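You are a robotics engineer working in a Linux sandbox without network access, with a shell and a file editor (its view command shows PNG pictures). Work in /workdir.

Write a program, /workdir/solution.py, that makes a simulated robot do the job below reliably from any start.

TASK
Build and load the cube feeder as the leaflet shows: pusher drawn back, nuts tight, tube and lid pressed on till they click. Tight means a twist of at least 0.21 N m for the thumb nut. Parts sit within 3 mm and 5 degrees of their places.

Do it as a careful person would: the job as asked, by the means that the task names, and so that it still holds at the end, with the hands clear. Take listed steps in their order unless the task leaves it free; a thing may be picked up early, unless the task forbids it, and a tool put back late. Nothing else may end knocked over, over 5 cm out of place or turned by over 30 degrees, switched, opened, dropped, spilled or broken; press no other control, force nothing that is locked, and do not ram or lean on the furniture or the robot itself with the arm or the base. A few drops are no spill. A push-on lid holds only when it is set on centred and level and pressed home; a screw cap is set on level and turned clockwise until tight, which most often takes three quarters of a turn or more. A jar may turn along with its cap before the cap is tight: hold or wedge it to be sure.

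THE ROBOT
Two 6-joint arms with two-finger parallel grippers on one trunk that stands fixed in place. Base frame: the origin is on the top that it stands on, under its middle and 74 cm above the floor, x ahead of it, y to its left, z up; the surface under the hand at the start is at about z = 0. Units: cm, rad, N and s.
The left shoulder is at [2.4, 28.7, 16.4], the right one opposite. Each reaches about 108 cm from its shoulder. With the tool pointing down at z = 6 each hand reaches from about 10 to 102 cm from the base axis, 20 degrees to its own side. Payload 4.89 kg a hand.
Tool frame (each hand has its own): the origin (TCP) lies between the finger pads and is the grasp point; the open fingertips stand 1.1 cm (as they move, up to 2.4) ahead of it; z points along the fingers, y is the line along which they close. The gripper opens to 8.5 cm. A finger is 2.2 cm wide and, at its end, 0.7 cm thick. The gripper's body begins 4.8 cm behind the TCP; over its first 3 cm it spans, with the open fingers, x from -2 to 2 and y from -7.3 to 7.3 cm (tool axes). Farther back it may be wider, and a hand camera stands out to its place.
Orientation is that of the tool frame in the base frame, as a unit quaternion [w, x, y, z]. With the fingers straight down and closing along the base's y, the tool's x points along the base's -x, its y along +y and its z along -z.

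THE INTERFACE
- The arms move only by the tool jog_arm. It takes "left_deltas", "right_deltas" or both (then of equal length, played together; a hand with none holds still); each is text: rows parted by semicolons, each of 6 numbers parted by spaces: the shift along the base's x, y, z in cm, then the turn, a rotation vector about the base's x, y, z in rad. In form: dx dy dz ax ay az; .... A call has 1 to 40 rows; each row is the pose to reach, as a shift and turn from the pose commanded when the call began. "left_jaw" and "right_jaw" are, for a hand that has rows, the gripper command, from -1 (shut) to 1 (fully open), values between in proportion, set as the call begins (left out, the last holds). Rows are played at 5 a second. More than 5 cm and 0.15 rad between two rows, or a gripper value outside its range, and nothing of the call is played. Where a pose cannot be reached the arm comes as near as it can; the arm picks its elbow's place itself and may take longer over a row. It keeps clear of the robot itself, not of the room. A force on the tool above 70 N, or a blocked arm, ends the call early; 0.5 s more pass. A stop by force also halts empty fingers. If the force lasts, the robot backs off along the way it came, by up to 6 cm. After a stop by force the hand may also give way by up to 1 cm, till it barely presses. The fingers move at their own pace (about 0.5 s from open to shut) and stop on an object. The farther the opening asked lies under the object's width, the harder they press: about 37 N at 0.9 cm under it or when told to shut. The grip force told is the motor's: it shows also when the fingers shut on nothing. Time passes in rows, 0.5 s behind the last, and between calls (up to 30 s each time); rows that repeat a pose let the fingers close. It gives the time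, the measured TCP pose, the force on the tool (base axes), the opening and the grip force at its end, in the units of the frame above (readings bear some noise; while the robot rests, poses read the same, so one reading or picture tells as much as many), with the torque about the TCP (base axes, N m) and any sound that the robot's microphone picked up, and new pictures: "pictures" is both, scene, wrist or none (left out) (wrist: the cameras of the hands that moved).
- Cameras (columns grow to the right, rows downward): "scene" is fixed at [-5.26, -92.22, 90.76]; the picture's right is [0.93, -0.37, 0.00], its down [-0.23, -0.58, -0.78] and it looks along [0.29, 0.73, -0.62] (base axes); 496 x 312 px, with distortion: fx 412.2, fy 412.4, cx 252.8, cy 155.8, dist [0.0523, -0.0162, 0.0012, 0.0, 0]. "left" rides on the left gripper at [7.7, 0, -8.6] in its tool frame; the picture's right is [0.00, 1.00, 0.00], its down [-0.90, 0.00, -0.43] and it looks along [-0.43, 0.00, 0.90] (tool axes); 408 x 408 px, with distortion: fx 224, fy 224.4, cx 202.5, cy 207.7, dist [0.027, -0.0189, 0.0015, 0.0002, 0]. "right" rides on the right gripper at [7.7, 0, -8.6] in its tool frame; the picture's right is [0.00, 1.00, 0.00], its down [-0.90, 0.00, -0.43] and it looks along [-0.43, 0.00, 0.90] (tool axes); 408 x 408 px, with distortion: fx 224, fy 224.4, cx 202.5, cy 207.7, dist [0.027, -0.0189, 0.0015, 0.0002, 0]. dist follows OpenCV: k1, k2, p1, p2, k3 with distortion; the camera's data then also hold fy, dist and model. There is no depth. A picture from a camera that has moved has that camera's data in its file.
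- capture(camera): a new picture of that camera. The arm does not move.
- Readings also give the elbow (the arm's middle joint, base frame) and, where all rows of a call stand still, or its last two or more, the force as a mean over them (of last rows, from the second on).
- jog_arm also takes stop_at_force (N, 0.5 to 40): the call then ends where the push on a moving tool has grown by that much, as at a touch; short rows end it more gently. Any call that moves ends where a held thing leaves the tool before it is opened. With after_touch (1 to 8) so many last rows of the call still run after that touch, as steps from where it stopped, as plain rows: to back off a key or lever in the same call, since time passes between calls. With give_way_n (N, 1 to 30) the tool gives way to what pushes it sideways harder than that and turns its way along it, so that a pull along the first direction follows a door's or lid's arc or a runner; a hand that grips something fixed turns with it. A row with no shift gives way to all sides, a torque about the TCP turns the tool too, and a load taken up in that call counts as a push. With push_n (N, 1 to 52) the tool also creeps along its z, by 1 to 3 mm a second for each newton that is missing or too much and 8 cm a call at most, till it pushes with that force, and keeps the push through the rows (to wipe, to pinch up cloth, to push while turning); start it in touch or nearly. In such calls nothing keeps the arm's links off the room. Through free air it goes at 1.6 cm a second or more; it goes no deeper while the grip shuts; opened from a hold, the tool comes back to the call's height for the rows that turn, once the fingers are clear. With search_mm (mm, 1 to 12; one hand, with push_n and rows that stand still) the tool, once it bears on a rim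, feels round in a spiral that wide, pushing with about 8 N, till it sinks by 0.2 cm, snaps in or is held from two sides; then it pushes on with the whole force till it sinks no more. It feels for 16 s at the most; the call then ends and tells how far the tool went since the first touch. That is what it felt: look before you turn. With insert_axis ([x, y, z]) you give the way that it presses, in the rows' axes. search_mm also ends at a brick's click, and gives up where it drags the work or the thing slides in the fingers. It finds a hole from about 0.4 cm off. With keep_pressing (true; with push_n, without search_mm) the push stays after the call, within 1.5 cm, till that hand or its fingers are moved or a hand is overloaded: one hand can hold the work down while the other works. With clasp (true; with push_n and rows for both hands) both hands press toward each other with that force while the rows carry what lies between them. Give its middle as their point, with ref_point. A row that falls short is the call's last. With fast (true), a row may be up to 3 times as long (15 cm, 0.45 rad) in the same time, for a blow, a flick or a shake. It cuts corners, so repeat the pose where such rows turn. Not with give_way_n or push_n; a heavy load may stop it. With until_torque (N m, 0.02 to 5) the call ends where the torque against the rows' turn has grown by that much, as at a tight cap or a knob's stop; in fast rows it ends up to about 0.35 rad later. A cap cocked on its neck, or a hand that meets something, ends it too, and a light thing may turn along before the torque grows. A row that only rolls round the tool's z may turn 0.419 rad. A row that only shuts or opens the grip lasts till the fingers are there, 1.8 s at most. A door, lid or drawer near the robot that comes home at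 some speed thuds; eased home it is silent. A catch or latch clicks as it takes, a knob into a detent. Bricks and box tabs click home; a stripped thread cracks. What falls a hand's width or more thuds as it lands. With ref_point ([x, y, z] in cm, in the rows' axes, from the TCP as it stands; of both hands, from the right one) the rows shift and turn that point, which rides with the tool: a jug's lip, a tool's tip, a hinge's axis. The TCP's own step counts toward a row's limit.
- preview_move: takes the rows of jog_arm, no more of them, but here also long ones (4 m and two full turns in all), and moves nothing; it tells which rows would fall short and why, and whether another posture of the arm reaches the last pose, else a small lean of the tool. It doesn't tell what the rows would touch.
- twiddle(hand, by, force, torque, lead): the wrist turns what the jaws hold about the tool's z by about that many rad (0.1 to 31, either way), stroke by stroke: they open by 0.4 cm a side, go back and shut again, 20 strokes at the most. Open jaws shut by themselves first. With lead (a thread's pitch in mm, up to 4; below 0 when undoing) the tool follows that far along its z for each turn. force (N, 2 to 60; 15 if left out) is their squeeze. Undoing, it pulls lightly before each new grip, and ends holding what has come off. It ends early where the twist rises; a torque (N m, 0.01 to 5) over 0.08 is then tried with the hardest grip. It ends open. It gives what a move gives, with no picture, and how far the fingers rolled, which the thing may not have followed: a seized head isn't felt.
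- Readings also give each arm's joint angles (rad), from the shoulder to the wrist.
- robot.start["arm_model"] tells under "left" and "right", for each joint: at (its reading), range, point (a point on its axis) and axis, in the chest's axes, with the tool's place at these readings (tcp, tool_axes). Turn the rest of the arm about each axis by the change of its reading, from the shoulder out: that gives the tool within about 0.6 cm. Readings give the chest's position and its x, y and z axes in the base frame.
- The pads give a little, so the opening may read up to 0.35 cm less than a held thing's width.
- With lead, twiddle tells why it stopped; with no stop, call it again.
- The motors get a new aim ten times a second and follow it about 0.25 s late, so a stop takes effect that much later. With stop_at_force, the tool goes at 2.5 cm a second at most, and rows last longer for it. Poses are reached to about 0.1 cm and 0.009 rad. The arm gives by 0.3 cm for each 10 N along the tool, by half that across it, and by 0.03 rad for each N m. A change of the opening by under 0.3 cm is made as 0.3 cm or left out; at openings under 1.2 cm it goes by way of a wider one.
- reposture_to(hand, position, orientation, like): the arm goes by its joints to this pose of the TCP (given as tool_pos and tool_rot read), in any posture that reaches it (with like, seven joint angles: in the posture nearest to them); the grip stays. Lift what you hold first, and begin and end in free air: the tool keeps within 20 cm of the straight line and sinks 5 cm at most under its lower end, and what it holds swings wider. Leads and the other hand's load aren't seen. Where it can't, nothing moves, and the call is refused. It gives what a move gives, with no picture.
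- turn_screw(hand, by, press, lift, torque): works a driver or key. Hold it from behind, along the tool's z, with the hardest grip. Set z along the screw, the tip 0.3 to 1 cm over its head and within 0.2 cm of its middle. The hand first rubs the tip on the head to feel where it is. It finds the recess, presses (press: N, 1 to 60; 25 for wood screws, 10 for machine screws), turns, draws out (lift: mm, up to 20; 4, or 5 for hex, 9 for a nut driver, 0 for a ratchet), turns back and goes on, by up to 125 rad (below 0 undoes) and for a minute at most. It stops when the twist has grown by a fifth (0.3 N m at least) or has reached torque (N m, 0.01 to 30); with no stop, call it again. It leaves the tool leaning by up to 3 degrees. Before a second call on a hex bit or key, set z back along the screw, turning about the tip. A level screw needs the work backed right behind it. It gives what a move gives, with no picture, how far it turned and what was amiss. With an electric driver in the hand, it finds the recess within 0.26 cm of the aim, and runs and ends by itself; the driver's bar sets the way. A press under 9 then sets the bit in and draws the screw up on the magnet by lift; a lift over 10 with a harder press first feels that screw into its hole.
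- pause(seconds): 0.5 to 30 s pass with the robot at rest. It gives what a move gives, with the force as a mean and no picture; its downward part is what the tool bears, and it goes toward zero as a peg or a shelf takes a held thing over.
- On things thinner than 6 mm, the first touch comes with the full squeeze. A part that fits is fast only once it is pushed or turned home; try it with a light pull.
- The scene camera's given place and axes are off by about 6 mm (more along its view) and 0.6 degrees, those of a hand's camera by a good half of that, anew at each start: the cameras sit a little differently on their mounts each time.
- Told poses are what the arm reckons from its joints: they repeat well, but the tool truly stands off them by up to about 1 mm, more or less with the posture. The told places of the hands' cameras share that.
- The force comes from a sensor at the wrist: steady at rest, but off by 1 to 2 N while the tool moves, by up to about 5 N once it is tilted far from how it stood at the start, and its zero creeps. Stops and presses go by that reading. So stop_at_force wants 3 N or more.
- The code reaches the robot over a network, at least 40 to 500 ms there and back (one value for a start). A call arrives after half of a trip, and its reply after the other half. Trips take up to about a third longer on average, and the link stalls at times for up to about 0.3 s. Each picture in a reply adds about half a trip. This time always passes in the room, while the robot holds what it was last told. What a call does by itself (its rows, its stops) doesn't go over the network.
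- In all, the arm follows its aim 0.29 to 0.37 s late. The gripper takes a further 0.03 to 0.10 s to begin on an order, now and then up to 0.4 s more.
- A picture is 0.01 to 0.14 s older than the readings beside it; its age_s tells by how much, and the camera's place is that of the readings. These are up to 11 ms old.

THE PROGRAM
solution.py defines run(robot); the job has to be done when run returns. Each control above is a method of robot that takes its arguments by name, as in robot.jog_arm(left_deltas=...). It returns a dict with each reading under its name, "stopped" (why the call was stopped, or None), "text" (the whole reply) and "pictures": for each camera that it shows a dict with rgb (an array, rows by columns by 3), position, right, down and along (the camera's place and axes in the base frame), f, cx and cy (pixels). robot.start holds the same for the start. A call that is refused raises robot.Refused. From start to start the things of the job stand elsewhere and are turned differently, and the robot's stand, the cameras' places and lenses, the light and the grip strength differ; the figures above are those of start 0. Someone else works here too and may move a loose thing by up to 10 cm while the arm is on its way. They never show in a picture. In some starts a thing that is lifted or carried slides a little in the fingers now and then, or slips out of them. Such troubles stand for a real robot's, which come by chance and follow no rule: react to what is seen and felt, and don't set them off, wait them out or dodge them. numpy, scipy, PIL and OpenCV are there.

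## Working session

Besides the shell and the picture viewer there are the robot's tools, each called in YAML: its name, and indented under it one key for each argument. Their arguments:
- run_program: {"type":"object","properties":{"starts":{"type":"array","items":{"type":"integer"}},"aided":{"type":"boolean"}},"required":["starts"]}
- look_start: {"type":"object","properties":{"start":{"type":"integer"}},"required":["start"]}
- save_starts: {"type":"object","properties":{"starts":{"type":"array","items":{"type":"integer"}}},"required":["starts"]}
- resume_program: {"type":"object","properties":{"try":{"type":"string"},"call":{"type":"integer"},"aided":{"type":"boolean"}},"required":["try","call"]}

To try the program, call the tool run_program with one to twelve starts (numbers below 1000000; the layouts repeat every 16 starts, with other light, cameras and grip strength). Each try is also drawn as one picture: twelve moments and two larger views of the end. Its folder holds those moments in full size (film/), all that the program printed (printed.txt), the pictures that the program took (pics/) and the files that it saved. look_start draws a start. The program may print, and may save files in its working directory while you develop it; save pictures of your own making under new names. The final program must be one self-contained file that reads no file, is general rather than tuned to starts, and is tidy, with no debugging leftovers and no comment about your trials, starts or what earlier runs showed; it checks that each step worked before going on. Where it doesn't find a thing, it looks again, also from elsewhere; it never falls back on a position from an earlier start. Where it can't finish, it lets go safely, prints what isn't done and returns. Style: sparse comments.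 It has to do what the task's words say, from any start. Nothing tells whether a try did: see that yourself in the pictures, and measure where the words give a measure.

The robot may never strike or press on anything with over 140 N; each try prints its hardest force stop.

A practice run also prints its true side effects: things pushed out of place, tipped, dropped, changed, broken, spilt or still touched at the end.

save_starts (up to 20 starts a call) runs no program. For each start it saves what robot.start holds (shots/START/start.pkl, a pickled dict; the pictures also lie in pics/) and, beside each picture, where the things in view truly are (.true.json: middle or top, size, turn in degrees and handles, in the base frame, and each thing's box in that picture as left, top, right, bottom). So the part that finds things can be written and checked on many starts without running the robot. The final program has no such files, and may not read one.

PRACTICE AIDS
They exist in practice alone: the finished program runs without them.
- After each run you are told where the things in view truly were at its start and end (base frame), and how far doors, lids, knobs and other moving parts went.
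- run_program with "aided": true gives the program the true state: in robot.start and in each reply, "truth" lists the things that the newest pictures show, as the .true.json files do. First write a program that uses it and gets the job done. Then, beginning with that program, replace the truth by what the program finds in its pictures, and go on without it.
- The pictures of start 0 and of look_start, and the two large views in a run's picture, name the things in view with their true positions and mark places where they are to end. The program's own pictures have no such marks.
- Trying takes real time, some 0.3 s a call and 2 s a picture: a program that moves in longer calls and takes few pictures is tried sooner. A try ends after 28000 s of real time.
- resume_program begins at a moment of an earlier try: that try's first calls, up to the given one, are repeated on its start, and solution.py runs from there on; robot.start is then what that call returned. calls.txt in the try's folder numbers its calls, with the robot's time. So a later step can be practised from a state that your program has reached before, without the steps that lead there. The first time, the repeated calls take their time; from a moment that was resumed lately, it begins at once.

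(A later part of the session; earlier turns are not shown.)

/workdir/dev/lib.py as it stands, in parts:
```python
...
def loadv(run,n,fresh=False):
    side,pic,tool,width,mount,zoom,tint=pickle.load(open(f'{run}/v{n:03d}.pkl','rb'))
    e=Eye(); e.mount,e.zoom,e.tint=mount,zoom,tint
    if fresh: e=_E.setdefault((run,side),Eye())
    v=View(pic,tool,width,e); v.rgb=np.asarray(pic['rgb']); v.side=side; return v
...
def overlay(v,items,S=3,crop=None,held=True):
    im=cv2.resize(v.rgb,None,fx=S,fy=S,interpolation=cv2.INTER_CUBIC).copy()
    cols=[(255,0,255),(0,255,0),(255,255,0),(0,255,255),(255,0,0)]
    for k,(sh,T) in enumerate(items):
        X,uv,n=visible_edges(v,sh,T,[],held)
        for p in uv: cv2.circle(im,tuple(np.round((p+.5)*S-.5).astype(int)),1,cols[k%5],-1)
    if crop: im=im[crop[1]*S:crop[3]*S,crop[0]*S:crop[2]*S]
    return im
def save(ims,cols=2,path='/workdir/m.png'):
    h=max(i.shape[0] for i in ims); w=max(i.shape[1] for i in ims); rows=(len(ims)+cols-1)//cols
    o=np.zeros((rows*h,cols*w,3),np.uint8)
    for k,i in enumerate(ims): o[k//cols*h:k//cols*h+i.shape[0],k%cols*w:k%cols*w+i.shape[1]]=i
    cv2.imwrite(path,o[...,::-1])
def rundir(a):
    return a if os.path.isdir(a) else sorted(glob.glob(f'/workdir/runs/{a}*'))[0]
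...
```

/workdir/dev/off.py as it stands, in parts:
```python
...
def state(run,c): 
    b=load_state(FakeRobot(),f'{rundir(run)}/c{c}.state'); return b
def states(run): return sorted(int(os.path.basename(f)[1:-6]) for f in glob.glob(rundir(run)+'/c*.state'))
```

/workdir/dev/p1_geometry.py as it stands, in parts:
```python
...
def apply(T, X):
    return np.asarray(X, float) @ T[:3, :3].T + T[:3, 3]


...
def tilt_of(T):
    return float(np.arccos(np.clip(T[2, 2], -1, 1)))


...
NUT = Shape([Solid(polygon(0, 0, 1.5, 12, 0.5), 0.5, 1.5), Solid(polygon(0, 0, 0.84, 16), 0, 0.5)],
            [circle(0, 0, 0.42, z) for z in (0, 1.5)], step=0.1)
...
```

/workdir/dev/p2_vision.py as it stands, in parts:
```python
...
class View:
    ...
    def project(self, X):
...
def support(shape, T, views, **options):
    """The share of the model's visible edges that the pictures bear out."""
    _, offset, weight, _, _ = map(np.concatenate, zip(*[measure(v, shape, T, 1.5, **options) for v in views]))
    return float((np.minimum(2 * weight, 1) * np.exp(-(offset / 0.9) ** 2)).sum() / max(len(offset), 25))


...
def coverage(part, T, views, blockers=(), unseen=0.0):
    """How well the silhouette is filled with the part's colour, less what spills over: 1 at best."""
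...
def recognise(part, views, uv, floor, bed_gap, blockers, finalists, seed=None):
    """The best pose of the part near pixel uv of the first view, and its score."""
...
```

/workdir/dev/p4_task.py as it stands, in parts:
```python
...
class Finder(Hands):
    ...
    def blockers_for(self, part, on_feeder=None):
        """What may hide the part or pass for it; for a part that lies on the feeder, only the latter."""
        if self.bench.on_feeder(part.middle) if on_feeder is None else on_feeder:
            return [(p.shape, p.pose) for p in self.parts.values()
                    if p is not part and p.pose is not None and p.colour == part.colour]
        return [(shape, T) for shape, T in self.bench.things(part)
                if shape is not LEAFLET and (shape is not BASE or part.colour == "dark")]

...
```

```bash
cd /workdir/dev; cat p3_motion.py; cat off.py sv.py show.py lib.py dbg.py mk.sh
```

```text
# ---------------------------------------------------------------- arms

class Trouble(Exception):
    """A step did not go as planned and may be tried again."""


def screw(point, axis, angle):
    T = np.eye(4)
    T[:3, :3] = cv2.Rodrigues(axis * angle)[0]
    T[:3, 3] = point - T[:3, :3] @ point
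    return T


def least_distance(A, B):
    return np.linalg.norm(A[:, None] - B[None], axis=2).min()


def rods(*points):
    return np.vstack([np.linspace(a, b, 12) for a, b in zip(points, points[1:])])


def upper_links(joints):
    return rods(joints[0] * (1, 1, 0), joints[0], joints[1], joints[2] + joints[1] - joints[0])


MAST = rods(np.zeros(3), 30 * UP, 60 * UP)
HAND_TIPS = [(8, 0, -10), (0, 6, -5), (0, -6, -5), (0, 4, 0), (0, -4, 0), (0, 0, -14)]


class Arm:
    def __init__(self, robot, side, readings):
        self.robot, self.side, self.readings, self.eye = robot, side, readings, Eye()
        self.sign = 1 if side == "left" else -1
        self.part = self.grasp = self.grip = None
        self.calibrated = False
        self.missed, self.heard = [], ""
        model = robot.start["arm_model"][side]
        chest = pose(robot.start["chest position"])
        chest[:3, :3] = np.array(robot.start["chest axes"], float).T
        self.live = [i for i, axis in enumerate(model["axis"]) if norm(axis) > 0.5]
        self.points = apply(chest, np.array(model["point"])[self.live])
        self.axes = np.array([chest[:3, :3] @ model["axis"][i] / norm(model["axis"][i]) for i in self.live])
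        self.q0, self.range = np.array(model["at"])[self.live], np.array(model["range"])[self.live]
        self.tool0 = self.tool
        self.roll_sign = np.sign(self.axes[-1] @ self.tool0[:3, 2])
        self.rest = placed(DOWN, (40, self.sign * 44, 30))
        self.neighbour = upper_links(self.forward(self.inverse(self.rest))[2]) * (1, -1, 1)

    def reading(self, name):
        return self.readings[f"{self.side}_{name}"]

    @property
    def tool(self):
        w, x, y, z = self.reading("tool_rot")
        return pose(self.reading("tool_pos"), Rotation.from_quat([x, y, z, w]).as_rotvec())

    @property
    def width(self):
        return float(np.clip(self.reading("grip_width"), 0, FULL_OPEN))

    @property
    def force(self):
        return np.array(self.reading("force"), float)

    @property
    def twist(self):
        """The torque that resists a clockwise turn of the tool."""
        return -float(self.tool[:3, 2] @ self.reading("ft_torque"))

    @property
    def joints(self):
        return np.array(self.reading("joint angles"), float)[self.live]

    @property
    def holding(self):
        return self.part is not None and self.width > self.grasp.width - 0.6 and self.reading("finger_force") > 5

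    @property
    def overlap(self):
        return overlap(self.part.shape, self.grip, self.grasp.width)

    def forward(self, q):
        T, columns = np.eye(4), []
        for point, axis, angle in zip(self.points, self.axes, q - self.q0):
            columns.append((apply(T, point), T[:3, :3] @ axis))
            T = T @ screw(point, axis, angle)
        T = T @ self.tool0
        points, axes = map(np.array, zip(*columns))
        return T, np.c_[np.cross(axes, T[:3, 3] - points) / 30, axes].T, points

    def inverse(self, goal):
        q = self.q0.copy()
        q[-1] += self.roll_sign * yaw_of(inv(self.tool0) @ goal)
        for _ in range(30):
            T, J, _ = self.forward(q)
            error = np.r_[(goal[:3, 3] - T[:3, 3]) / 30, turn_between(T, goal)]
            if norm(error) < 2e-3:
                q[-1] = wrap(q[-1])
                return q
            step = np.linalg.solve(J.T @ J + 1e-3 * np.eye(6), J.T @ error)
            q += step / max(1, np.abs(step).max() / 0.4)
        return None

    def clear_of_robot(self, q, spare):
        tool, _, joints = self.forward(q)
        own, wrist, hand = upper_links(joints), rods(*joints[3:]), apply(tool, HAND_TIPS)
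        return all(least_distance(A, B) > least + spare for A, B, least in (
            (wrist[12:], own[:12], 19.6), (wrist[:12], own[:12], 15.5), (hand, own, 11.5), (wrist, MAST, 10),
            (hand, MAST, 9), (wrist, self.neighbour, 18), (hand, self.neighbour, 12.5)))

    def solve(self, goal, spare=0.6, roll_margin=0.25):
        """Joint angles for this tool pose in the arm's own posture, or None where it cannot be taken."""
        if any(norm(goal[:3, 3] - T[:3, 3]) < 3 and norm(turn_between(goal, T)) < 0.25 for T in self.missed):
            return None
        q = self.inverse(goal)
        if q is None or abs(np.sin(q[4])) < 0.35 or q[3] > 3.0:
            return None
        margin = np.r_[np.full(5, 0.02 + 0.04 * spare), roll_margin]
        within = (q > self.range[:, 0] + margin) & (q < self.range[:, 1] - margin)
        return q if within.all() and self.clear_of_robot(q, spare) else None

    def call(self, control, **arguments):
        try:
            reply = getattr(self.robot, control)(**arguments)
        except self.robot.Refused as refusal:
            raise Trouble(f"{control} was refused: {refusal}")
        self.readings.update(reply)
        self.heard += str(reply.get("heard") or "")
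        return reply

    def play(self, deltas, width=None, **options):
        if width is not None:
            options[f"{self.side}_jaw"] = float(np.clip(2 * width / FULL_OPEN - 1, -1, 1))
        rows = ";".join(" ".join(f"{v:.4f}" for v in row) for row in deltas)
        return self.call("jog_arm", **{f"{self.side}_deltas": rows}, **options)

    def jog(self, goals, width=None, **options):
        start = self.tool
        return self.play([np.r_[T[:3, 3] - start[:3, 3], turn_between(start, T)] for T in goals], width, **options)

    def line(self, A, B, roll=0.0, stride=4.0):
        """Poses from A to B, on which the wrist's last joint takes the given roll."""
        unrolled = B @ rot_z(-roll)
        turn = norm(turn_between(A, unrolled)) + abs(roll)
        n = int(np.ceil(max(norm(B[:3, 3] - A[:3, 3]) / stride, turn / 0.135, 1)))
        return [blend(A, unrolled, s) @ rot_z(s * roll) for s in np.arange(1, n + 1) / n]

    def follow(self, goals, width=None):
        goals = list(goals)
        while goals:
            start, n = self.tool, min(len(goals), 40)
            if norm(goals[0][:3, 3] - start[:3, 3]) > 4.9 or norm(turn_between(start, goals[0])) > 0.148:
                goals = self.line(start, goals[0]) + goals[1:]
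                continue
            stopped = self.jog(goals[:n], width)["stopped"]
            if stopped:
                raise Trouble(f"the {self.side} arm was stopped: {stopped}")
            goals = goals[n:]

    def move(self, goal, width=None, stride=4.0):
        self.follow(self.line(self.tool, goal, stride=stride), width)

    def back_off(self, distance):
        self.move(self.tool @ pose((0, 0, -distance)), stride=1.5)

    def set_width(self, width):
        self.follow([self.tool] * 2, width)

    def feel(self, goal, force, stride=0.3):
        """Goes toward goal till the tool meets that force; tells whether it did."""
        stride = max(stride, norm(goal[:3, 3] - self.tool[:3, 3]) / 38)
        stopped = self.jog(self.line(self.tool, goal, stride=stride), stop_at_force=force)["stopped"]
        if stopped and "force" not in stopped:
            raise Trouble(f"the {self.side} arm was stopped: {stopped}")
        return bool(stopped)

    def press(self, force, seconds=1.0, **options):
        return self.play(np.zeros((int(5 * seconds), 6)), push_n=force, **options)

    def roll(self, angle, shift=np.zeros(3), width=None, **options):
        """Shifts while the fingers move, then rolls about the tool's own axis."""
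        axis, n = self.tool[:3, 2], int(np.ceil(abs(angle) / 0.4))
        shares = np.r_[np.zeros(0 if width is None else 3), np.arange(1, n + 1) / max(n, 1)]
        return self.play([np.r_[shift, s * angle * axis] for s in shares], width, **options)

    def steady_twist(self):
        self.call("pause", seconds=0.5)
        return self.twist

    def roll_left(self):
        """How far the wrist can still roll clockwise."""
        return self.range[-1, 1] - 0.12 - self.roll_sign * self.joints[-1]

    def settle(self, goal, point=(0, 0, 0), tolerance=0.035):
        """Trims the pose till this point of the tool stands over its goal."""
        for trial in range(6):
            error = apply(goal, point) - apply(self.tool, point)
            turn = turn_between(self.tool, goal)
            if norm(error[:2]) < tolerance + 0.006 * trial and abs(error[2]) < 0.12 and norm(turn) < 0.008:
                return
            gain = 1.0 if norm(error) > 0.15 else 0.7
            step = np.r_[gain * error, turn * (norm(turn) > 0.005)]
            self.move(nudged(self.tool, apply(self.tool, point), step), stride=1.0)

    def look(self):
        picture = self.call("capture", camera=self.side)["pictures"][self.side]
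        return View(picture, self.tool, self.width, self.eye)


# ---------------------------------------------------------------- what is in the way

def body_margin(points):
    return np.clip(-0.2 * (points[:, 2] + 1), 0, 0.8)


class Bench:
    """Where things are, and how near a set of points comes to them."""

    def __init__(self):
        self.parts = kit_parts()
        self.board = self.leaflet = self.base = None
        self.clutter = np.zeros((len(MAP_X), len(MAP_Y)), np.float32)
        self.bad_spots = []

    def assembly(self, without=None):
        return [(BASE, self.base)] + [(p.shape, p.pose) for p in self.parts.values() if p.fitted and p is not without]

    def things(self, without=None):
        things = [(p.shape, p.pose) for p in self.parts.values() if p.pose is not None and p is not without]
        if self.base is not None:
            things.append((BASE, self.base))
        if self.leaflet is not None:
            things.append((LEAFLET, self.leaflet @ rot_x(PI / 2)))
        return things

    def ground_gap(self, X):
        gap = X[:, 2]
        return gap if self.board is None else np.minimum(gap, BOARD.distance(apply(inv(self.board), X)))

    def bed_gap(self, X):
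        """How far these points float over, or sink into, what a loose part may lie on."""
        return min([self.ground_gap(X).min()] + [shape.distance(apply(inv(T), X)).min() for shape, T in self.assembly()])

    def gap(self, X, without=None):
        """Each point's distance from the nearest thing, the table and the board aside; 3 at most."""
        cells = np.round((X[:, :2] - cell_point(0, 0)) / CELL).astype(int)
        cells = np.clip(cells, 0, np.array(self.clutter.shape) - 1)
        heights = self.clutter[cells[:, 0], cells[:, 1]]
        gap = np.where(heights > 0, np.minimum(X[:, 2] - heights, 3.0), 3.0)
        for shape, T in self.things(without):
            local = apply(inv(T), X)
            near = np.linalg.norm(local - shape.middle, axis=1) < shape.radius + 3
            if near.any():
                gap[near] = np.minimum(gap[near], shape.distance(local[near]))
        return gap

    def headroom(self, T, points):
        return (self.ground_gap(apply(T, points)) - body_margin(points)).min()

    def room(self, T, points, without=None):
        """The hand's distance from the ground and from things."""
        return self.headroom(T, points), (self.gap(apply(T, points), without) - body_margin(points)).min()

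    def off_board(self, point):
        return (np.abs(apply(inv(self.board), (*point[:2], 0))[:2]) - np.array(BOARD_SIZE) / 2).max()

    def on_feeder(self, point):
        x, y, _ = apply(inv(self.base), point)
        return abs(x) < 9 and abs(y) < 6.2

    def level_at(self, point):
        return BOARD_TOP if self.off_board(point) < 0 else 0.0

    def in_work_area(self, point):
        if self.off_board(point) > 16:
            return False
        x, y, _ = apply(inv(self.leaflet), point)
        return abs(y) > 21 or x < 0.5 * point[2] - 0.5

    def note_clutter(self, views):
        """Takes whatever is neither table, board nor part of the kit as standing in the way."""
        ground, seen = ground_map(views, ["wood", "board"], 0.6)
        cells = np.argwhere(seen & (ground < 0.3))
        X = np.c_[cell_point(*cells.T).T, np.zeros(len(cells))]
        known = BOARD.distance(apply(inv(self.board), X + 0.6 * UP)) < 1
        for view in views:
            drawn = sum(view.draw(shape.all_solids, T) for shape, T in self.things())
            known |= view.lookup(cv2.dilate(drawn, np.ones((7, 7), np.uint8)), view.project(X + 0.6 * UP)) > 0
        mask = np.zeros(ground.shape, np.uint8)
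        mask[tuple(cells[~known].T)] = 1
        depth = cv2.distanceTransform(cv2.morphologyEx(mask, cv2.MORPH_OPEN, np.ones((2, 2), np.uint8)), cv2.DIST_L2, 3)
        heights = np.where(depth > 0, np.clip(3.5 * (depth * CELL - 0.6), 1.4, 8), 0).astype(np.float32)
        self.clutter = cv2.dilate(heights, np.ones((3, 3), np.uint8))


# ---------------------------------------------------------------- grasps

X_AXIS, Y_AXIS = np.eye(3)[:2]
MOST_LEAN = 1.32
SLANTS = {LID: [rot_x(0.8)], BRIDGE: [rot_x(1.35)]}  # let go like this, they settle upright


class Grasp:
    """The pads close along axis on a point of the part; their tips pass it by depth along approach."""

    def __init__(self, point, axis, width, approach, depth, play=0.8):
        self.width, self.depth = width, depth
        self.opening = min(width + 2 * play, FULL_OPEN)
        self.play = play
        self.tool = pose(np.asarray(point, float) + (depth - reach_of(width)) * approach)
        self.tool[:3, :3] = np.c_[np.cross(axis, approach), axis, approach]


def round_axes(n):
    return [R[:3, 0] for R in spins(n)]


def fitting_grasps(part):
    """Grasps from straight above, with which the part can be put in its place."""
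    point, axes, width, depth = {
        PUSHER: ((-2.4, 0, 2.6), [Y_AXIS, -Y_AXIS], 2.8, 1.0),
        BRIDGE: ((0, 0, 1.4), round_axes(4), 4.2, 0.42),
        NUT: ((0, 0, 1.1), round_axes(12), 2.9, 0.4),
        TUBE: ((0, 0, 6.1), round_axes(4), 4.0, 0.9),
        CUBE: ((0, 0, 2.0), round_axes(4), 2.5, 0.5),
        LID: ((0, 0, 0.7), round_axes(4), 4.7, 0.45)}[part.shape]
    return [Grasp(point, axis, width, -UP, depth, play) for play in (0.9, 0.45) for axis in axes]


def pinches(shape):
    """Every pair of faces that the pads can hold: their middle, their normal and their distance."""
    return {
        PUSHER: [((-1.5, 0, 1.3), Y_AXIS, 2.8), ((-2.72, 0, 3.4), Y_AXIS, 2.8), ((-2.72, 0, 3.8), X_AXIS, 1.55),
                 ((0, 0, 1.3), X_AXIS, 7.0), ((-0.6, 0, 1.2), UP, 2.4), ((1.5, 0, 1.2), UP, 2.4),
                 ((1.5, 0, 1.2), Y_AXIS, 2.8)],
        BRIDGE: [((0, 0, 1.4), X_AXIS, 4.2), ((0, 0, 1.4), Y_AXIS, 4.2)]
        + [((0, y, 0.4), X_AXIS, 4.8) for y in (0, -3.8, 3.8)] + [((0, y, 0.4), UP, 0.8) for y in (-4, 4)],
        NUT: [((0, 0, z), axis, 2.9) for axis in round_axes(12)[:6] for z in (0.72, 1.1)] + [((0, 0, 0.75), UP, 1.5)],
        TUBE: [((0, 0, z), axis, w) for axis in (X_AXIS, Y_AXIS) for z, w in ((6.1, 4.0), (3.3, 3.3), (1.2, 3.3))],
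        CUBE: [((0, 0, 1.25), axis, 2.5) for axis in (X_AXIS, Y_AXIS, UP)],
        LID: [((0, 0, 0.6), axis, 4.7) for axis in (X_AXIS, Y_AXIS)]
        + [((0, 0, 1.85), axis, 1.95) for axis in round_axes(8)[:4]]}[shape]


@functools.cache
def handling_grasps(shape):
    """Grasps from all round each pinch, for setting a part down elsewhere or another way up."""
    grasps = []
    for point, axis, width in pinches(shape):
        first = X_AXIS if abs(axis[2]) > 0.5 else -UP
        shut = hand_points(width + 0.25)
        for lean, depth in itertools.product(np.radians(np.arange(0, 360, 15)), (1.0, 0.6, 0.3, 0.05)):
            approach = pose(turn=axis * lean)[:3, :3] @ first
            if shape.distance(apply(Grasp(point, axis, width, approach, depth).tool, shut)).min() > 0.02:
                grasps += [Grasp(point, s * axis, width, approach, depth, play) for s in (1, -1) for play in (0.8, 0.4)]
    return grasps


def lean_of(tool):
    return PI - tilt_of(tool)


@functools.cache
def lay_downs(part, stage):
    """Cost, grasp and rest for each way to lay the part down: upright (stage 0), on a side (1) or upside down (2)."""
    faces = (FACES[:1] + SLANTS.get(part.shape, []), FACES[2:], FACES[1:2])[stage]
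    rests = {tuple((F @ S)[2, :3].round(2)): rest_at(part.shape, F @ S, (0, 0), 0) for F in faces for S in part.symmetries}
    pairs = []
    for R, grasp in itertools.product(rests.values(), handling_grasps(part.shape)):
        tool, points = R @ grasp.tool, hand_points(grasp.opening)
        if lean_of(tool) < MOST_LEAN and (apply(tool, points)[:, 2] - body_margin(points)).min() > 0.13:
            hold = min(grasp.depth, 0.8) + 0.4 * grasp.play - 0.04 * grasp.width
            pairs.append((lean_of(tool) ** 2 + 0.5 * apply(R, part.shape.middle)[2] - hold, grasp, R))
    return pairs
from lib import *
exec(open('/workdir/dev/p4_task.py').read())
import time
np.set_printoptions(suppress=True,precision=2,linewidth=170)
class FakeRobot:
    class Refused(Exception): pass
    def __init__(s):
        s.start=pickle.load(open(sorted(glob.glob('/workdir/shots/*/start.pkl'))[0],'rb'))
_d=open('/workdir/dev/dbg.py').read(); _pk=pickle
exec(_d[_d.index('def load_state'):_d.index('def _wrap')])
def state(run,c): 
    b=load_state(FakeRobot(),f'{rundir(run)}/c{c}.state'); return b
def states(run): return sorted(int(os.path.basename(f)[1:-6]) for f in glob.glob(rundir(run)+'/c*.state'))
# sv.py run scale cols [crop=x0,y0,x1,y1] [raw] n n n : show views with last fits
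from lib import *
run=rundir(sys.argv[1]); S=float(sys.argv[2]); cols=int(sys.argv[3]); F=fits(run); crop=None; raw=False; ims=[]
for a in sys.argv[4:]:
    if a.startswith('crop='): crop=list(map(int,a[5:].split(','))); continue
    if a=='raw': raw=True; continue
    if a=='fit': raw=False; continue
    n=int(a); v=loadv(run,n); best={}
    for name,T,vs,s in F:
        if n in vs and (name not in best or s>best[name][0] or len(vs)==1): best[name]=(s,T)
    S=int(S) if S==int(S) else S
    im=overlay(v,[] if raw else [(globals()[k],T) for k,(s,T) in best.items()],S,crop)
    cv2.putText(im,a,(4,16),0,.6,(255,255,255),2); ims.append(im)
save(ims,cols)
# show.py scale cols half run:n[:shape] ... crops around the last fit of that shape
from lib import *
S=float(sys.argv[1]); S=int(S) if S==int(S) else S; cols=int(sys.argv[2]); h=int(sys.argv[3]); ims=[]
for a in sys.argv[4:]:
    r,n,*k=a.split(':'); r=rundir(r); n=int(n); v=loadv(r,n); it=[]; crop=None
    if k:
        F=[(s,T) for name,T,vs,s in fits(r) if name==k[0] and n in vs]
        T=max(F,key=lambda f:f[0])[1]; sh=globals()[k[0]]; it=[] if 'raw' in k else [(sh,T)]
        u=np.clip(v.project(apply(T,sh.middle))[0].astype(int),h,408-h); crop=(u[0]-h,u[1]-h,u[0]+h,u[1]+h)
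    im=overlay(v,it,S if k else S*2*h/408,crop); cv2.putText(im,a[-16:],(4,16),0,.5,(255,255,255),1); ims.append(im)
save(ims,cols)
import sys,pickle,glob,os
exec(open('/workdir/dev/p1_geometry.py').read()); exec(open('/workdir/dev/p2_vision.py').read()); exec(open('/workdir/dev/p3_motion.py').read())
_E={}
def loadv(run,n,fresh=False):
    side,pic,tool,width,mount,zoom,tint=pickle.load(open(f'{run}/v{n:03d}.pkl','rb'))
    e=Eye(); e.mount,e.zoom,e.tint=mount,zoom,tint
    if fresh: e=_E.setdefault((run,side),Eye())
    v=View(pic,tool,width,e); v.rgb=np.asarray(pic['rgb']); v.side=side; return v
def fits(run):
    out=[]
    try:
        with open(f'{run}/fits.pkl','rb') as f:
            while True: out.append(pickle.load(f))
    except (EOFError,FileNotFoundError): pass
    return out
def overlay(v,items,S=3,crop=None,held=True):
    im=cv2.resize(v.rgb,None,fx=S,fy=S,interpolation=cv2.INTER_CUBIC).copy()
    cols=[(255,0,255),(0,255,0),(255,255,0),(0,255,255),(255,0,0)]
    for k,(sh,T) in enumerate(items):
        X,uv,n=visible_edges(v,sh,T,[],held)
        for p in uv: cv2.circle(im,tuple(np.round((p+.5)*S-.5).astype(int)),1,cols[k%5],-1)
    if crop: im=im[crop[1]*S:crop[3]*S,crop[0]*S:crop[2]*S]
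    return im
def save(ims,cols=2,path='/workdir/m.png'):
    h=max(i.shape[0] for i in ims); w=max(i.shape[1] for i in ims); rows=(len(ims)+cols-1)//cols
    o=np.zeros((rows*h,cols*w,3),np.uint8)
    for k,i in enumerate(ims): o[k//cols*h:k//cols*h+i.shape[0],k%cols*w:k%cols*w+i.shape[1]]=i
    cv2.imwrite(path,o[...,::-1])
def rundir(a):
    return a if os.path.isdir(a) else sorted(glob.glob(f'/workdir/runs/{a}*'))[0]
note=print


# ==== dev hooks
import pickle as _pk, time as _time
_LOG=[]; _SEEN=[]
_old_look=Arm.look
def _look(self):
    v=_old_look(self); _LOG.append(0); v.n=len(_LOG)-1
    _pk.dump((self.side,self.readings['pictures'][self.side],v.tool,v.width,self.eye.mount,self.eye.zoom,self.eye.tint),open('v%03d.pkl'%v.n,'wb'))
    return v
Arm.look=_look
_NC=[0]; _T=[0]
_old_call=Arm.call
def _call(self,control,**a):
    r=_old_call(self,control,**a); _NC[0]+=1; _T[0]=r.get('time',_T[0])
    extra={k:v for k,v in r.items() if not k.startswith(('left_','right_','chest','left ','right ','stopped')) and k not in('text','pictures','truth','time','taken','stops so far')}
    st=r.get('stopped') or ''
    if 'changed by as much as was asked' in st: st=''
    if st or extra: note('   >',control,st[:160],extra or '',self.tool[:3,3].round(2),self.force)
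    return r
Arm.call=_call
np.set_printoptions(suppress=True)
def note(*w):
    with open('log.txt','a') as f: print('[c%d v%d %ds]'%(_NC[0],len(_LOG)-1,_T[0]),*w,file=f)
    if w[0] in('TROUBLE','GAVE UP') and not(w[0]=='TROUBLE' and _SEEN.count(str(w[1])[:30])>1 or _SEEN.append(str(w[1])[:30])): print('[c%d]'%_NC[0],*[str(x)[:110] for x in w[1:]])
_old_support=support
def support(shape,T,views,**o):
    s=_old_support(shape,T,views,**o)
    if len(views)<=2 and views[0].camera[2,3]<38 and shape in _SH:
        with open('fits.pkl','ab') as f: _pk.dump((_SH[shape],T,[v.n for v in views],s),f)
    return s
_SH={BASE:'BASE',CUBE:'CUBE',PUSHER:'PUSHER',BRIDGE:'BRIDGE',NUT:'NUT',TUBE:'TUBE',LID:'LID'}
def _enc(k,v): return v.name if isinstance(v,Part) else v.__dict__ if k in('eye','grasp') and v is not None else v
def save_state(b,name,extra=None):
    st=dict(bench={k:getattr(b.bench,k) for k in('board','leaflet','base','clutter','bad_spots')},parts={n:{k:v for k,v in p.__dict__.items() if k not in('shape','rests','symmetries')} for n,p in b.parts.items()},
      arms={s:{k:_enc(k,v) for k,v in a.__dict__.items() if k not in('robot','readings')} for s,a in b.arms.items()},busy=b.busy.side,extra=extra)
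    _pk.dump(st,open('c%d.state'%_NC[0],'wb'))
def load_state(robot,path):
    st=_pk.load(open(path,'rb')); b=Builder.__new__(Builder); b.bench=Bench(); b.parts=b.bench.parts; b.bench.__dict__.update(st['bench']); b.arms={}; rd=dict(robot.start)
    for n,d in st['parts'].items(): b.parts[n].__dict__.update(d)
    for s,d in st['arms'].items():
        a=Arm.__new__(Arm); a.__dict__.update(d); a.robot,a.readings=robot,rd; a.eye=Eye(); a.eye.__dict__.update(d['eye']); a.part=b.parts.get(d['part']); b.arms[s]=a
        if d['grasp']: a.grasp=Grasp.__new__(Grasp); a.grasp.__dict__.update(d['grasp'])
    b.busy=b.arms[st['busy']]; b.upset=None; b.extra=st['extra']; return b
def _wrap(cls,name):
    old=getattr(cls,name)
    def f(self,*a,**k):
        if self.busy is not None and self.bench.base is not None: save_state(self,name,[x for x in a if isinstance(x,np.ndarray)])
        return old(self,*a,**k)
    setattr(cls,name,f)
for _n in('fit','seat_nut','snap_in','seat_cube','seat_bridge','seat_pusher','recover','line_up','wrench','confirm','confirm_cube','set_down'): _wrap(Builder,_n)
#!/bin/bash
# mk.sh [extra files]: build a dev solution
cd /workdir/dev; cat p1_geometry.py p2_vision.py p3_motion.py p4_task.py "$@" > ../solution.py; python3 -m py_compile ../solution.py
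```

```bash
cd /workdir/dev; grep -n "" ../runs/024_start37/log.txt | cut -c1-190 | awk -F'[c ]' '1' | grep -E "sighted second|second nut|pusher" | head -40
```

```text
5:[c31 v13 64s] sighted pusher False [(0.86, [39.7, 7.2, 3.7], 1), (0.39, [47.5, -3.9, 5.1], 102)]
10:[c31 v13 64s] sighted second nut False [(0.51, [22.9, 7.3, 2.0], 52), (0.38, [13.2, -40.9, 1.4], 27)]
14:[c41 v17 102s] sighted second nut False [(0.42, [13.2, -40.9, 1.4], 33), (0.4, [30.1, 14.4, 1.2], 36)]
15:[c51 v21 127s] sighted second nut False [(0.29, [31.0, 14.0, 1.1], 80), (0.23, [26.9, 14.1, 2.5], 74)]
16:[c55 v23 135s] sighted second nut True [(0.27, [36.5, -18.7, 6.4], 79), (0.21, [36.4, -20.1, 4.8], 102)]
17:[c65 v27 160s] sighted second nut False [(0.28, [30.0, 15.6, 0.7], 73), (0.28, [30.0, 15.6, 0.7], 73)]
19:[c72 v30 178s] examined pusher left 0.88 [39.66  7.17  3.64] [-127.    1.]
20:[c74 v31 181s] above pusher 0.04 [ 0.13 -0.05  0.  ] lean 0 depth 1.0 w 2.8
21:[c74 v31 181s] TROUBLE the pusher has moved
23:[c77 v32 186s] doubtful pusher -0.08
24:[c77 v32 186s] sighted pusher False [(0.95, [38.0, 0.8, 3.5], 1)]
25:[c81 v34 192s] examined pusher left 0.88 [37.94  0.87  3.68] [-134.3    1.3]
26:[c83 v35 196s] above pusher 0.89 [ 0.06 -0.01 -0.  ] lean 0 depth 1.0 w 1.55
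27:[c87 v35 202s] gripped pusher 1.61 44.2 [0.3 0.  0. ]
28:[c90 v36 205s] in hand pusher (0.87, [-0.0, 0.0, 0.06], 0) (0.94, [-0.03, -0.0, 0.13], -1)
29:[c91 v36 209s] set down pusher [ 0.01 -0.05 -0.01]
30:[c97 v38 216s] examined pusher left 0.88 [37.12  1.94  3.67] [-119.6    1. ]
31:[c99 v39 221s] above pusher 0.81 [-0.01 -0.04 -0.  ] lean 0 depth 1.0 w 2.8
32:[c102 v39 227s] gripped pusher 2.79 44.1 [ 0.  -0.2  0.6]
33:[c105 v40 231s] in hand pusher (0.78, [0.0, -0.02, 0.11], 0) (0.86, [0.05, -0.02, 0.06], 0)
38:[c116 v42 248s] confirm pusher 0.74 0.89 [ 0.02  0.02 -0.  ] [0.  0.1]
39:[c116 v42 248s] tracked pusher 0.75 [ 0.03 -0.01 -0.  ] 0.2
71:[c199 v60 424s] sighted second nut False [(0.47, [13.3, -39.7, 1.3], 56), (0.25, [48.7, -11.7, 1.3], 28)]
72:[c209 v64 446s] sighted second nut False []
73:[c213 v66 452s] sighted second nut True [(0.47, [36.7, -15.9, 6.6], 65), (0.46, [36.8, -16.1, 5.1], 29)]
75:[c215 v67 468s] doubtful second nut 0.38
76:[c215 v67 468s] sighted second nut False []
77:[c219 v69 480s] examined second nut right 0.5 [ 37.04 -15.97   4.72] [-37.3   9.7]
78:[c219 v69 480s] TROUBLE the second nut is not where it was
79:[c224 v71 486s] sighted second nut False []
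80:[c228 v73 490s] sighted second nut True [(0.4, [36.8, -15.8, 7.6], 78), (0.39, [37.0, -16.2, 5.2], 18)]
81:[c238 v77 517s] sighted second nut False [(0.39, [13.2, -41.5, 1.4], 43)]
82:[c242 v79 525s] sighted second nut True [(0.38, [37.1, -16.1, 5.3], 24), (0.38, [37.1, -16.1, 5.4], 25)]
83:[c252 v83 553s] sighted second nut False []
84:[c256 v85 560s] sighted second nut True [(0.38, [36.7, -15.9, 6.5], 65), (0.36, [36.7, -15.9, 6.5], 65)]
85:[c266 v89 586s] sighted second nut False [(0.24, [31.8, -43.1, 1.2], 19), (0.21, [47.2, -44.1, 0.7], 40)]
86:[c266 v89 586s] TROUBLE the second nut is nowhere to be seen
87:[c270 v91 594s] sighted second nut False []
88:[c274 v93 599s] sighted second nut True [(0.37, [37.0, -16.2, 5.2], 27), (0.36, [37.1, -16.2, 4.8], 8)]
89:[c284 v97 624s] sighted second nut False [(0.28, [48.7, -11.7, 1.3], 28)]
```

```bash
cd /workdir/dev; head -18 ../runs/024_start37/log.txt | cut -c1-200; python3 sv.py 024_start37 1 3 raw 0 1 2 3 14 15; ls ../runs/024_start37 | grep -v "^v\|^c[0-9]"
```

```text
[c10 v3 18s] base seen [0.83, 0.83, 0.66, 0.53]
[c20 v8 37s] calibrated right [0.82 0.77 0.81 0.73 0.81] [-0.386  0.22   0.174] [-0.38 -0.19  0.33] 1.0001 [ 36.99 -14.97   1.2 ] [  0.1    0.08 -89.78]
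[c31 v13 64s] calibrated left [0.83 0.75 0.73 0.75 0.77] [-0.263  0.122  0.078] [-0.33  0.03 -0.03] 1.0005 [ 37.07 -15.05   1.2 ] [  0.14   0.03 -89.95]
[c31 v13 64s] board [ 37.11 -15.03] 0.1 leaflet [ 53.2 -13.2]
[c31 v13 64s] sighted pusher False [(0.86, [39.7, 7.2, 3.7], 1), (0.39, [47.5, -3.9, 5.1], 102)]
[c31 v13 64s] sighted bridge False [(0.84, [30.3, 16.1, 0.9], 1), (0.78, [30.2, 16.1, 1.2], 1)]
[c31 v13 64s] sighted tube False [(0.79, [46.8, -2.9, 4.9], 2), (0.74, [46.9, -2.8, 4.9], 2)]
[c31 v13 64s] sighted lid False [(0.77, [50.2, -41.9, 2.0], 16), (0.41, [51.1, 28.2, 3.0], 69)]
[c31 v13 64s] sighted first nut False [(0.81, [26.0, -4.8, 1.9], 11), (0.81, [26.0, -4.8, 1.9], 11)]
[c31 v13 64s] sighted second nut False [(0.51, [22.9, 7.3, 2.0], 52), (0.38, [13.2, -40.9, 1.4], 27)]
[c31 v13 64s] sighted red cube False [(0.84, [32.0, -42.8, 2.3], 0), (0.36, [33.4, 22.9, 1.1], 11)]
[c31 v13 64s] sighted yellow cube False [(0.84, [48.3, -11.4, 2.8], 3), (0.41, [26.5, 22.7, 1.9], 9)]
[c31 v13 64s] sighted green cube False [(0.85, [44.1, -42.0, 2.4], 1), (0.46, [44.3, 22.7, 1.7], 10)]
[c41 v17 102s] sighted second nut False [(0.42, [13.2, -40.9, 1.4], 33), (0.4, [30.1, 14.4, 1.2], 36)]
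[c51 v21 127s] sighted second nut False [(0.29, [31.0, 14.0, 1.1], 80), (0.23, [26.9, 14.1, 2.5], 74)]
[c55 v23 135s] sighted second nut True [(0.27, [36.5, -18.7, 6.4], 79), (0.21, [36.4, -20.1, 4.8], 102)]
[c65 v27 160s] sighted second nut False [(0.28, [30.0, 15.6, 0.7], 73), (0.28, [30.0, 15.6, 0.7], 73)]
[c68 v28 173s] base 0.78 [ 0.066  0.008 -0.   ] -0.1
calls.txt
film
film.png
fits.pkl
log.txt
pics
printed.txt
solution.py
```

View /workdir/m.png

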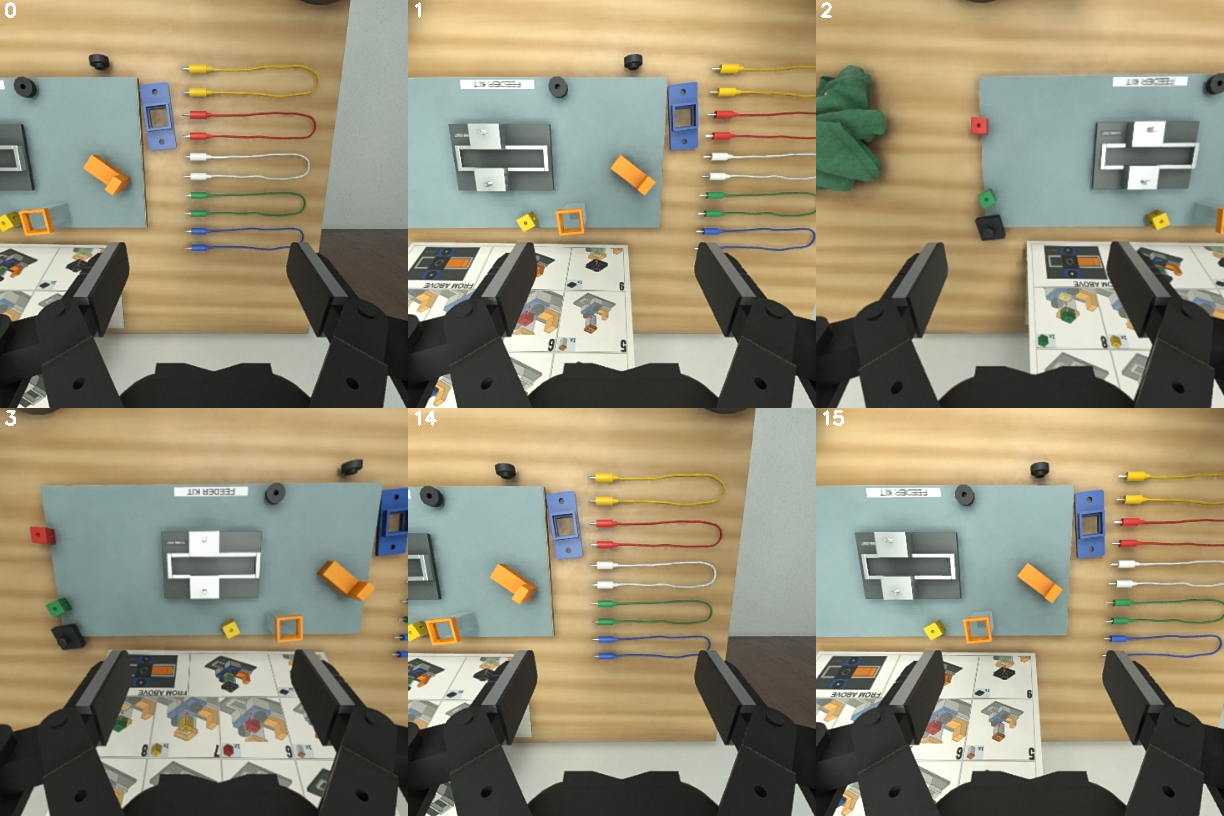

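```bash
cd /workdir/dev; cat > t1.py <<'E'
from off import *
run='024_start37'; R=rundir(run)
b=state(run,states(run)[0]); part=b.parts['second nut']
views=[loadv(R,n) for n in (0,1,2,3)]
for v in views: v.eye=b.arms[v.side].eye
ims=[]
pt=np.array([22.2,7.2,1.5])
for vs in ([1,0],[0,1],[1,3]):
    V=[views[i] for i in vs]
    uv=V[0].project(pt)[0]
    s,T=recognise(part,V,uv,0.0,b.bench.bed_gap,b.blockers_for(part,False),3)
    print(vs,round(s,2),apply(T,NUT.middle),np.degrees(tilt_of(T)), coverage(part,T,V), support(NUT,T,V))
    for v in V:
        u=v.project(pt)[0].astype(int); c=(u[0]-22,u[1]-22,u[0]+22,u[1]+22)
        ims.append(overlay(v,[(NUT,T)],6,c))
for v in views[:2]+views[3:]:
    u=v.project(pt)[0].astype(int)
    ims.append(overlay(v,[],6,(u[0]-22,u[1]-22,u[0]+22,u[1]+22)))
    m=v.masks['dark'][u[1]-22:u[1]+22,u[0]-22:u[0]+22]
    ims.append(cv2.resize(np.dstack([m*255]*3).astype(np.uint8),None,fx=6,fy=6,interpolation=0))
save(ims,6)
E
python3 t1.py
```

```text
[1, 0] 0.51 [22.88  7.26  2.03] 51.98588223734383 0.5262531638145447 0.5276265013036922
[0, 1] 0.66 [22.36  7.18  1.42] 89.2242221624546 0.5708912014961243 0.7891379704425445
[1, 3] 0.47 [22.54  7.05  1.26] 40.29813805411229 0.4597605764865875 0.5114160499406746
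```

View /workdir/m.png

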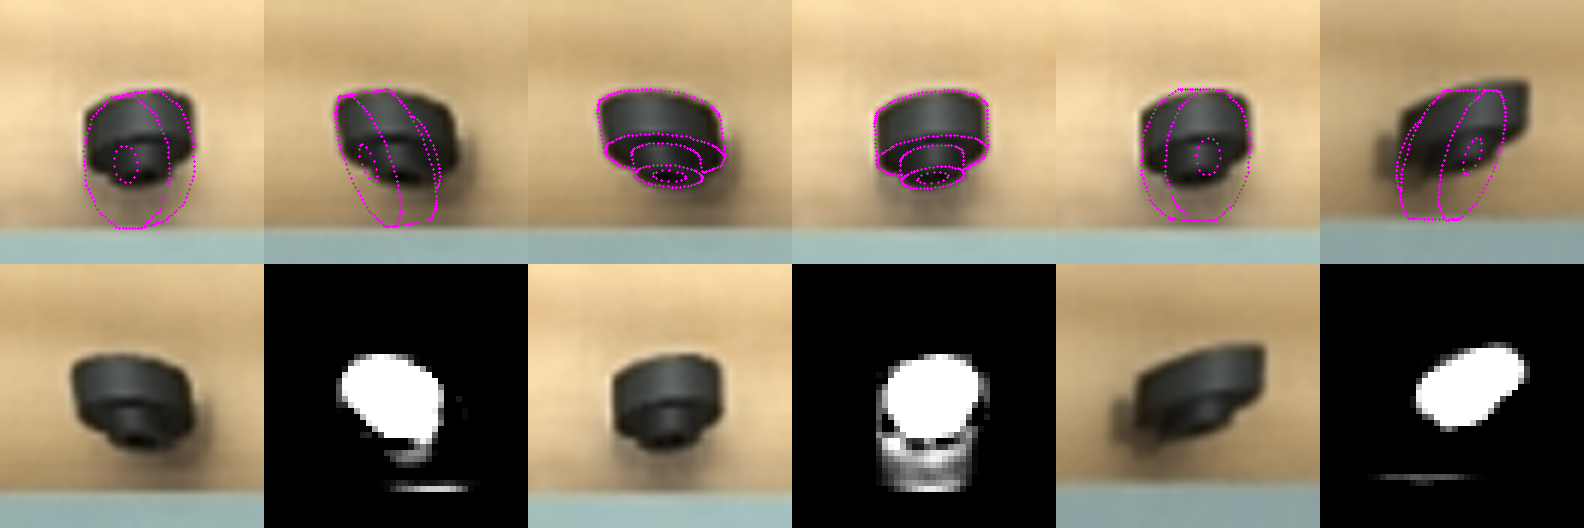

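```bash
cd /workdir/dev; cat > t2.py <<'E'
from off import *
run='024_start37'; R=rundir(run)
v=loadv(R,1); pt=np.array([22.2,7.2,1.5]); u0=v.project(pt)[0].astype(int)
logs=np.log(cv2.GaussianBlur(v.image,(0,0),.5)+4); u,w,l=logs[...,0]-logs[...,1]-v.eye.tint[0],logs[...,2]-logs[...,1]-v.eye.tint[1],logs.mean(2)
for y in range(u0[1]-12,u0[1]+20,2):
    print(y,' | '.join('%5.2f %5.2f %4.1f %3.1f'%(u[y,x],w[y,x],l[y,x],v.masks['dark'][y,x]) for x in (u0[0]-8,u0[0]-4,u0[0],u0[0]+4,u0[0]+14)))
E
python3 t2.py; sed -n '/c3[0-9] /p' ../runs/024_start19/log.txt | head -0; for r in 19 29; do grep -B9 -A1 "did not go in" ../runs/024_start$r/log.txt | cut -c1-170; done
```

```text
52  0.29 -0.26  5.2 0.0 |  0.30 -0.26  5.2 0.0 |  0.28 -0.23  5.2 0.0 |  0.28 -0.22  5.2 0.0 |  0.31 -0.28  5.2 0.0
54  0.28 -0.25  5.3 0.0 |  0.27 -0.21  5.2 0.0 |  0.24 -0.17  4.9 0.2 |  0.23 -0.17  4.7 0.9 |  0.30 -0.27  5.2 0.0
56  0.27 -0.22  5.3 0.0 |  0.24 -0.20  4.5 0.5 |  0.15 -0.06  4.4 1.0 |  0.13 -0.03  4.5 1.0 |  0.29 -0.25  5.3 0.0
58  0.26 -0.20  5.2 0.0 |  0.14 -0.08  4.1 1.0 |  0.12 -0.02  4.5 1.0 |  0.12 -0.01  4.5 1.0 |  0.29 -0.24  5.3 0.0
60  0.25 -0.18  5.2 0.0 |  0.12 -0.05  4.1 1.0 |  0.12 -0.01  4.4 1.0 |  0.12 -0.01  4.4 1.0 |  0.28 -0.24  5.3 0.0
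62  0.25 -0.18  5.1 0.0 |  0.14 -0.07  4.0 1.0 |  0.12 -0.03  3.9 1.0 |  0.11 -0.03  3.8 1.0 |  0.28 -0.24  5.3 0.0
64  0.25 -0.18  5.1 0.0 |  0.17 -0.15  3.6 1.0 |  0.12 -0.04  4.0 1.0 |  0.11 -0.02  4.1 1.0 |  0.28 -0.23  5.3 0.0
66  0.27 -0.19  5.1 0.0 |  0.24 -0.21  3.6 0.4 |  0.13 -0.06  3.9 1.0 |  0.15 -0.08  3.9 1.0 |  0.29 -0.23  5.2 0.0
68  0.27 -0.20  5.1 0.0 |  0.25 -0.15  4.5 1.0 |  0.24 -0.22  3.4 0.2 |  0.25 -0.28  3.4 0.0 |  0.29 -0.24  5.2 0.0
70  0.28 -0.21  5.0 0.0 |  0.27 -0.17  4.7 0.8 |  0.26 -0.19  4.3 0.6 |  0.27 -0.17  4.4 0.9 |  0.29 -0.25  5.1 0.0
72  0.28 -0.22  5.0 0.0 |  0.28 -0.21  4.8 0.4 |  0.28 -0.19  4.6 0.6 |  0.28 -0.20  4.6 0.5 |  0.29 -0.24  5.1 0.0
74  0.28 -0.23  5.0 0.0 |  0.29 -0.21  4.8 0.3 |  0.29 -0.21  4.7 0.4 |  0.28 -0.20  4.7 0.5 |  0.28 -0.23  5.1 0.0
76  0.22 -0.17  5.0 0.0 |  0.22 -0.16  4.9 0.2 |  0.21 -0.15  4.9 0.8 |  0.21 -0.14  4.9 0.7 |  0.22 -0.17  5.1 0.0
78  0.07 -0.05  5.2 0.0 |  0.07 -0.04  5.2 0.0 |  0.07 -0.04  5.2 0.0 |  0.07 -0.03  5.2 0.0 |  0.08 -0.04  5.2 0.0
80  0.00  0.00  5.2 0.0 |  0.00  0.00  5.2 0.0 |  0.01 -0.00  5.2 0.0 |  0.01 -0.00  5.2 0.0 |  0.01  0.00  5.2 0.0
82 -0.00  0.00  5.2 0.0 | -0.00  0.01  5.2 0.0 | -0.00 -0.00  5.2 0.0 | -0.00  0.00  5.2 0.0 |  0.00  0.01  5.2 0.0
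[c40 v17 96s] above pusher 0.87 [-0.01  0.07 -0.01] lean 0 depth 1.0 w 2.8
[c44 v17 102s] gripped pusher 2.84 38.9 [0.4 0.  0. ]
[c48 v18 115s] in hand pusher (0.77, [-0.0, 0.04, -0.06], 0) (0.82, [-0.08, 0.04, 0.01], 0)
[c48 v18 115s] base 0.77 [ 0.01   0.006 -0.   ] 0.61
[c53 v18 121s] lowered [0.03 0.04 2.69] [0.7 0.  0.7]
[c54 v18 123s] pressed {} [0.04 0.02 2.63] [0.3 0.5 6.9]
[c55 v18 129s]    > jog_arm stopped in row 5 (left hand): it sank and bears again, or is held from two sides; the commanded pose is now the measured one {'the left tool w
[c55 v18 129s] pressed {'search_mm': 3} [-0.02  0.04  0.7 ] [0.3 0.4 0.1]
[c56 v18 130s] lowered again [-0.02  0.03  0.68] [0.1 0.3 0.7]
[c56 v18 130s] TROUBLE the pusher did not go in
[c60 v19 136s] in hand pusher (0.71, [-0.0, -0.02, -0.07], 0) (0.81, [-0.11, -0.01, 0.04], -1)
--
[c70 v22 159s] examined pusher right 0.84 [ 42.87 -12.13   3.71] [178.2   0.5]
[c72 v23 162s] above pusher 0.78 [ 0.01 -0.01 -0.01] lean 0 depth 1.0 w 2.8
[c75 v23 167s] gripped pusher 2.84 38.4 [-0.2  0.1  0.6]
[c78 v24 171s] in hand pusher (0.78, [-0.0, -0.06, 0.15], 0) (0.86, [0.02, -0.06, 0.18], -2)
[c78 v24 171s] base 0.78 [ 0.006 -0.03  -0.001] 0.05
[c84 v24 180s] lowered [-0.05 -0.01  0.5 ] [-0.1 -0.5  1.3]
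[c85 v24 182s] pressed {} [-0.03  0.01  0.46] [-0.7 -0.3  5.6]
[c86 v24 199s]    > jog_arm  {'the right tool went since the first touch': [-0.09, -0.05, -0.08]} [47.53  2.14  6.61] [0.3 2.  4.8]
[c86 v24 199s] pressed {'search_mm': 3} [-0.09 -0.06  0.4 ] [0.3 2.  4.8]
[c86 v24 199s] TROUBLE the pusher did not go in
[c90 v25 205s] in hand pusher (0.7, [-0.0, 0.02, 0.08], 0) (0.84, [0.01, 0.02, 0.14], -3)
[c40 v17 93s] above pusher 0.87 [ 0.02 -0.02 -0.  ] lean 0 depth 1.0 w 2.8
[c43 v17 98s] gripped pusher 2.84 44.1 [ 0.1 -0.2  0.1]
[c46 v18 106s] in hand pusher (0.79, [-0.0, -0.02, 0.0], 0) (0.82, [-0.11, -0.01, 0.09], 0)
[c46 v18 106s] base 0.7 [-0.026 -0.048 -0.   ] -0.0
[c48 v18 110s] lowered [0.03 0.02 2.65] [ 0.5 -0.3  0.8]
[c49 v18 111s] pressed {} [ 0.04 -0.    2.64] [-0.6  1.   5.4]
[c50 v18 116s]    > jog_arm stopped in row 5 (left hand): it sank and bears again, or is held from two sides; the commanded pose is now the measured one {'the left tool w
[c50 v18 116s] pressed {'search_mm': 3} [0.02 0.17 0.41] [-0.3  0.4  0.9]
[c51 v18 117s] lowered again [0.01 0.07 0.38] [ 0.3 -0.2  1.4]
[c51 v18 117s] TROUBLE the pusher did not go in
[c55 v19 123s] in hand pusher (0.76, [-0.0, 0.01, -0.04], 0) (0.89, [-0.19, -0.0, 0.15], -1)
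```

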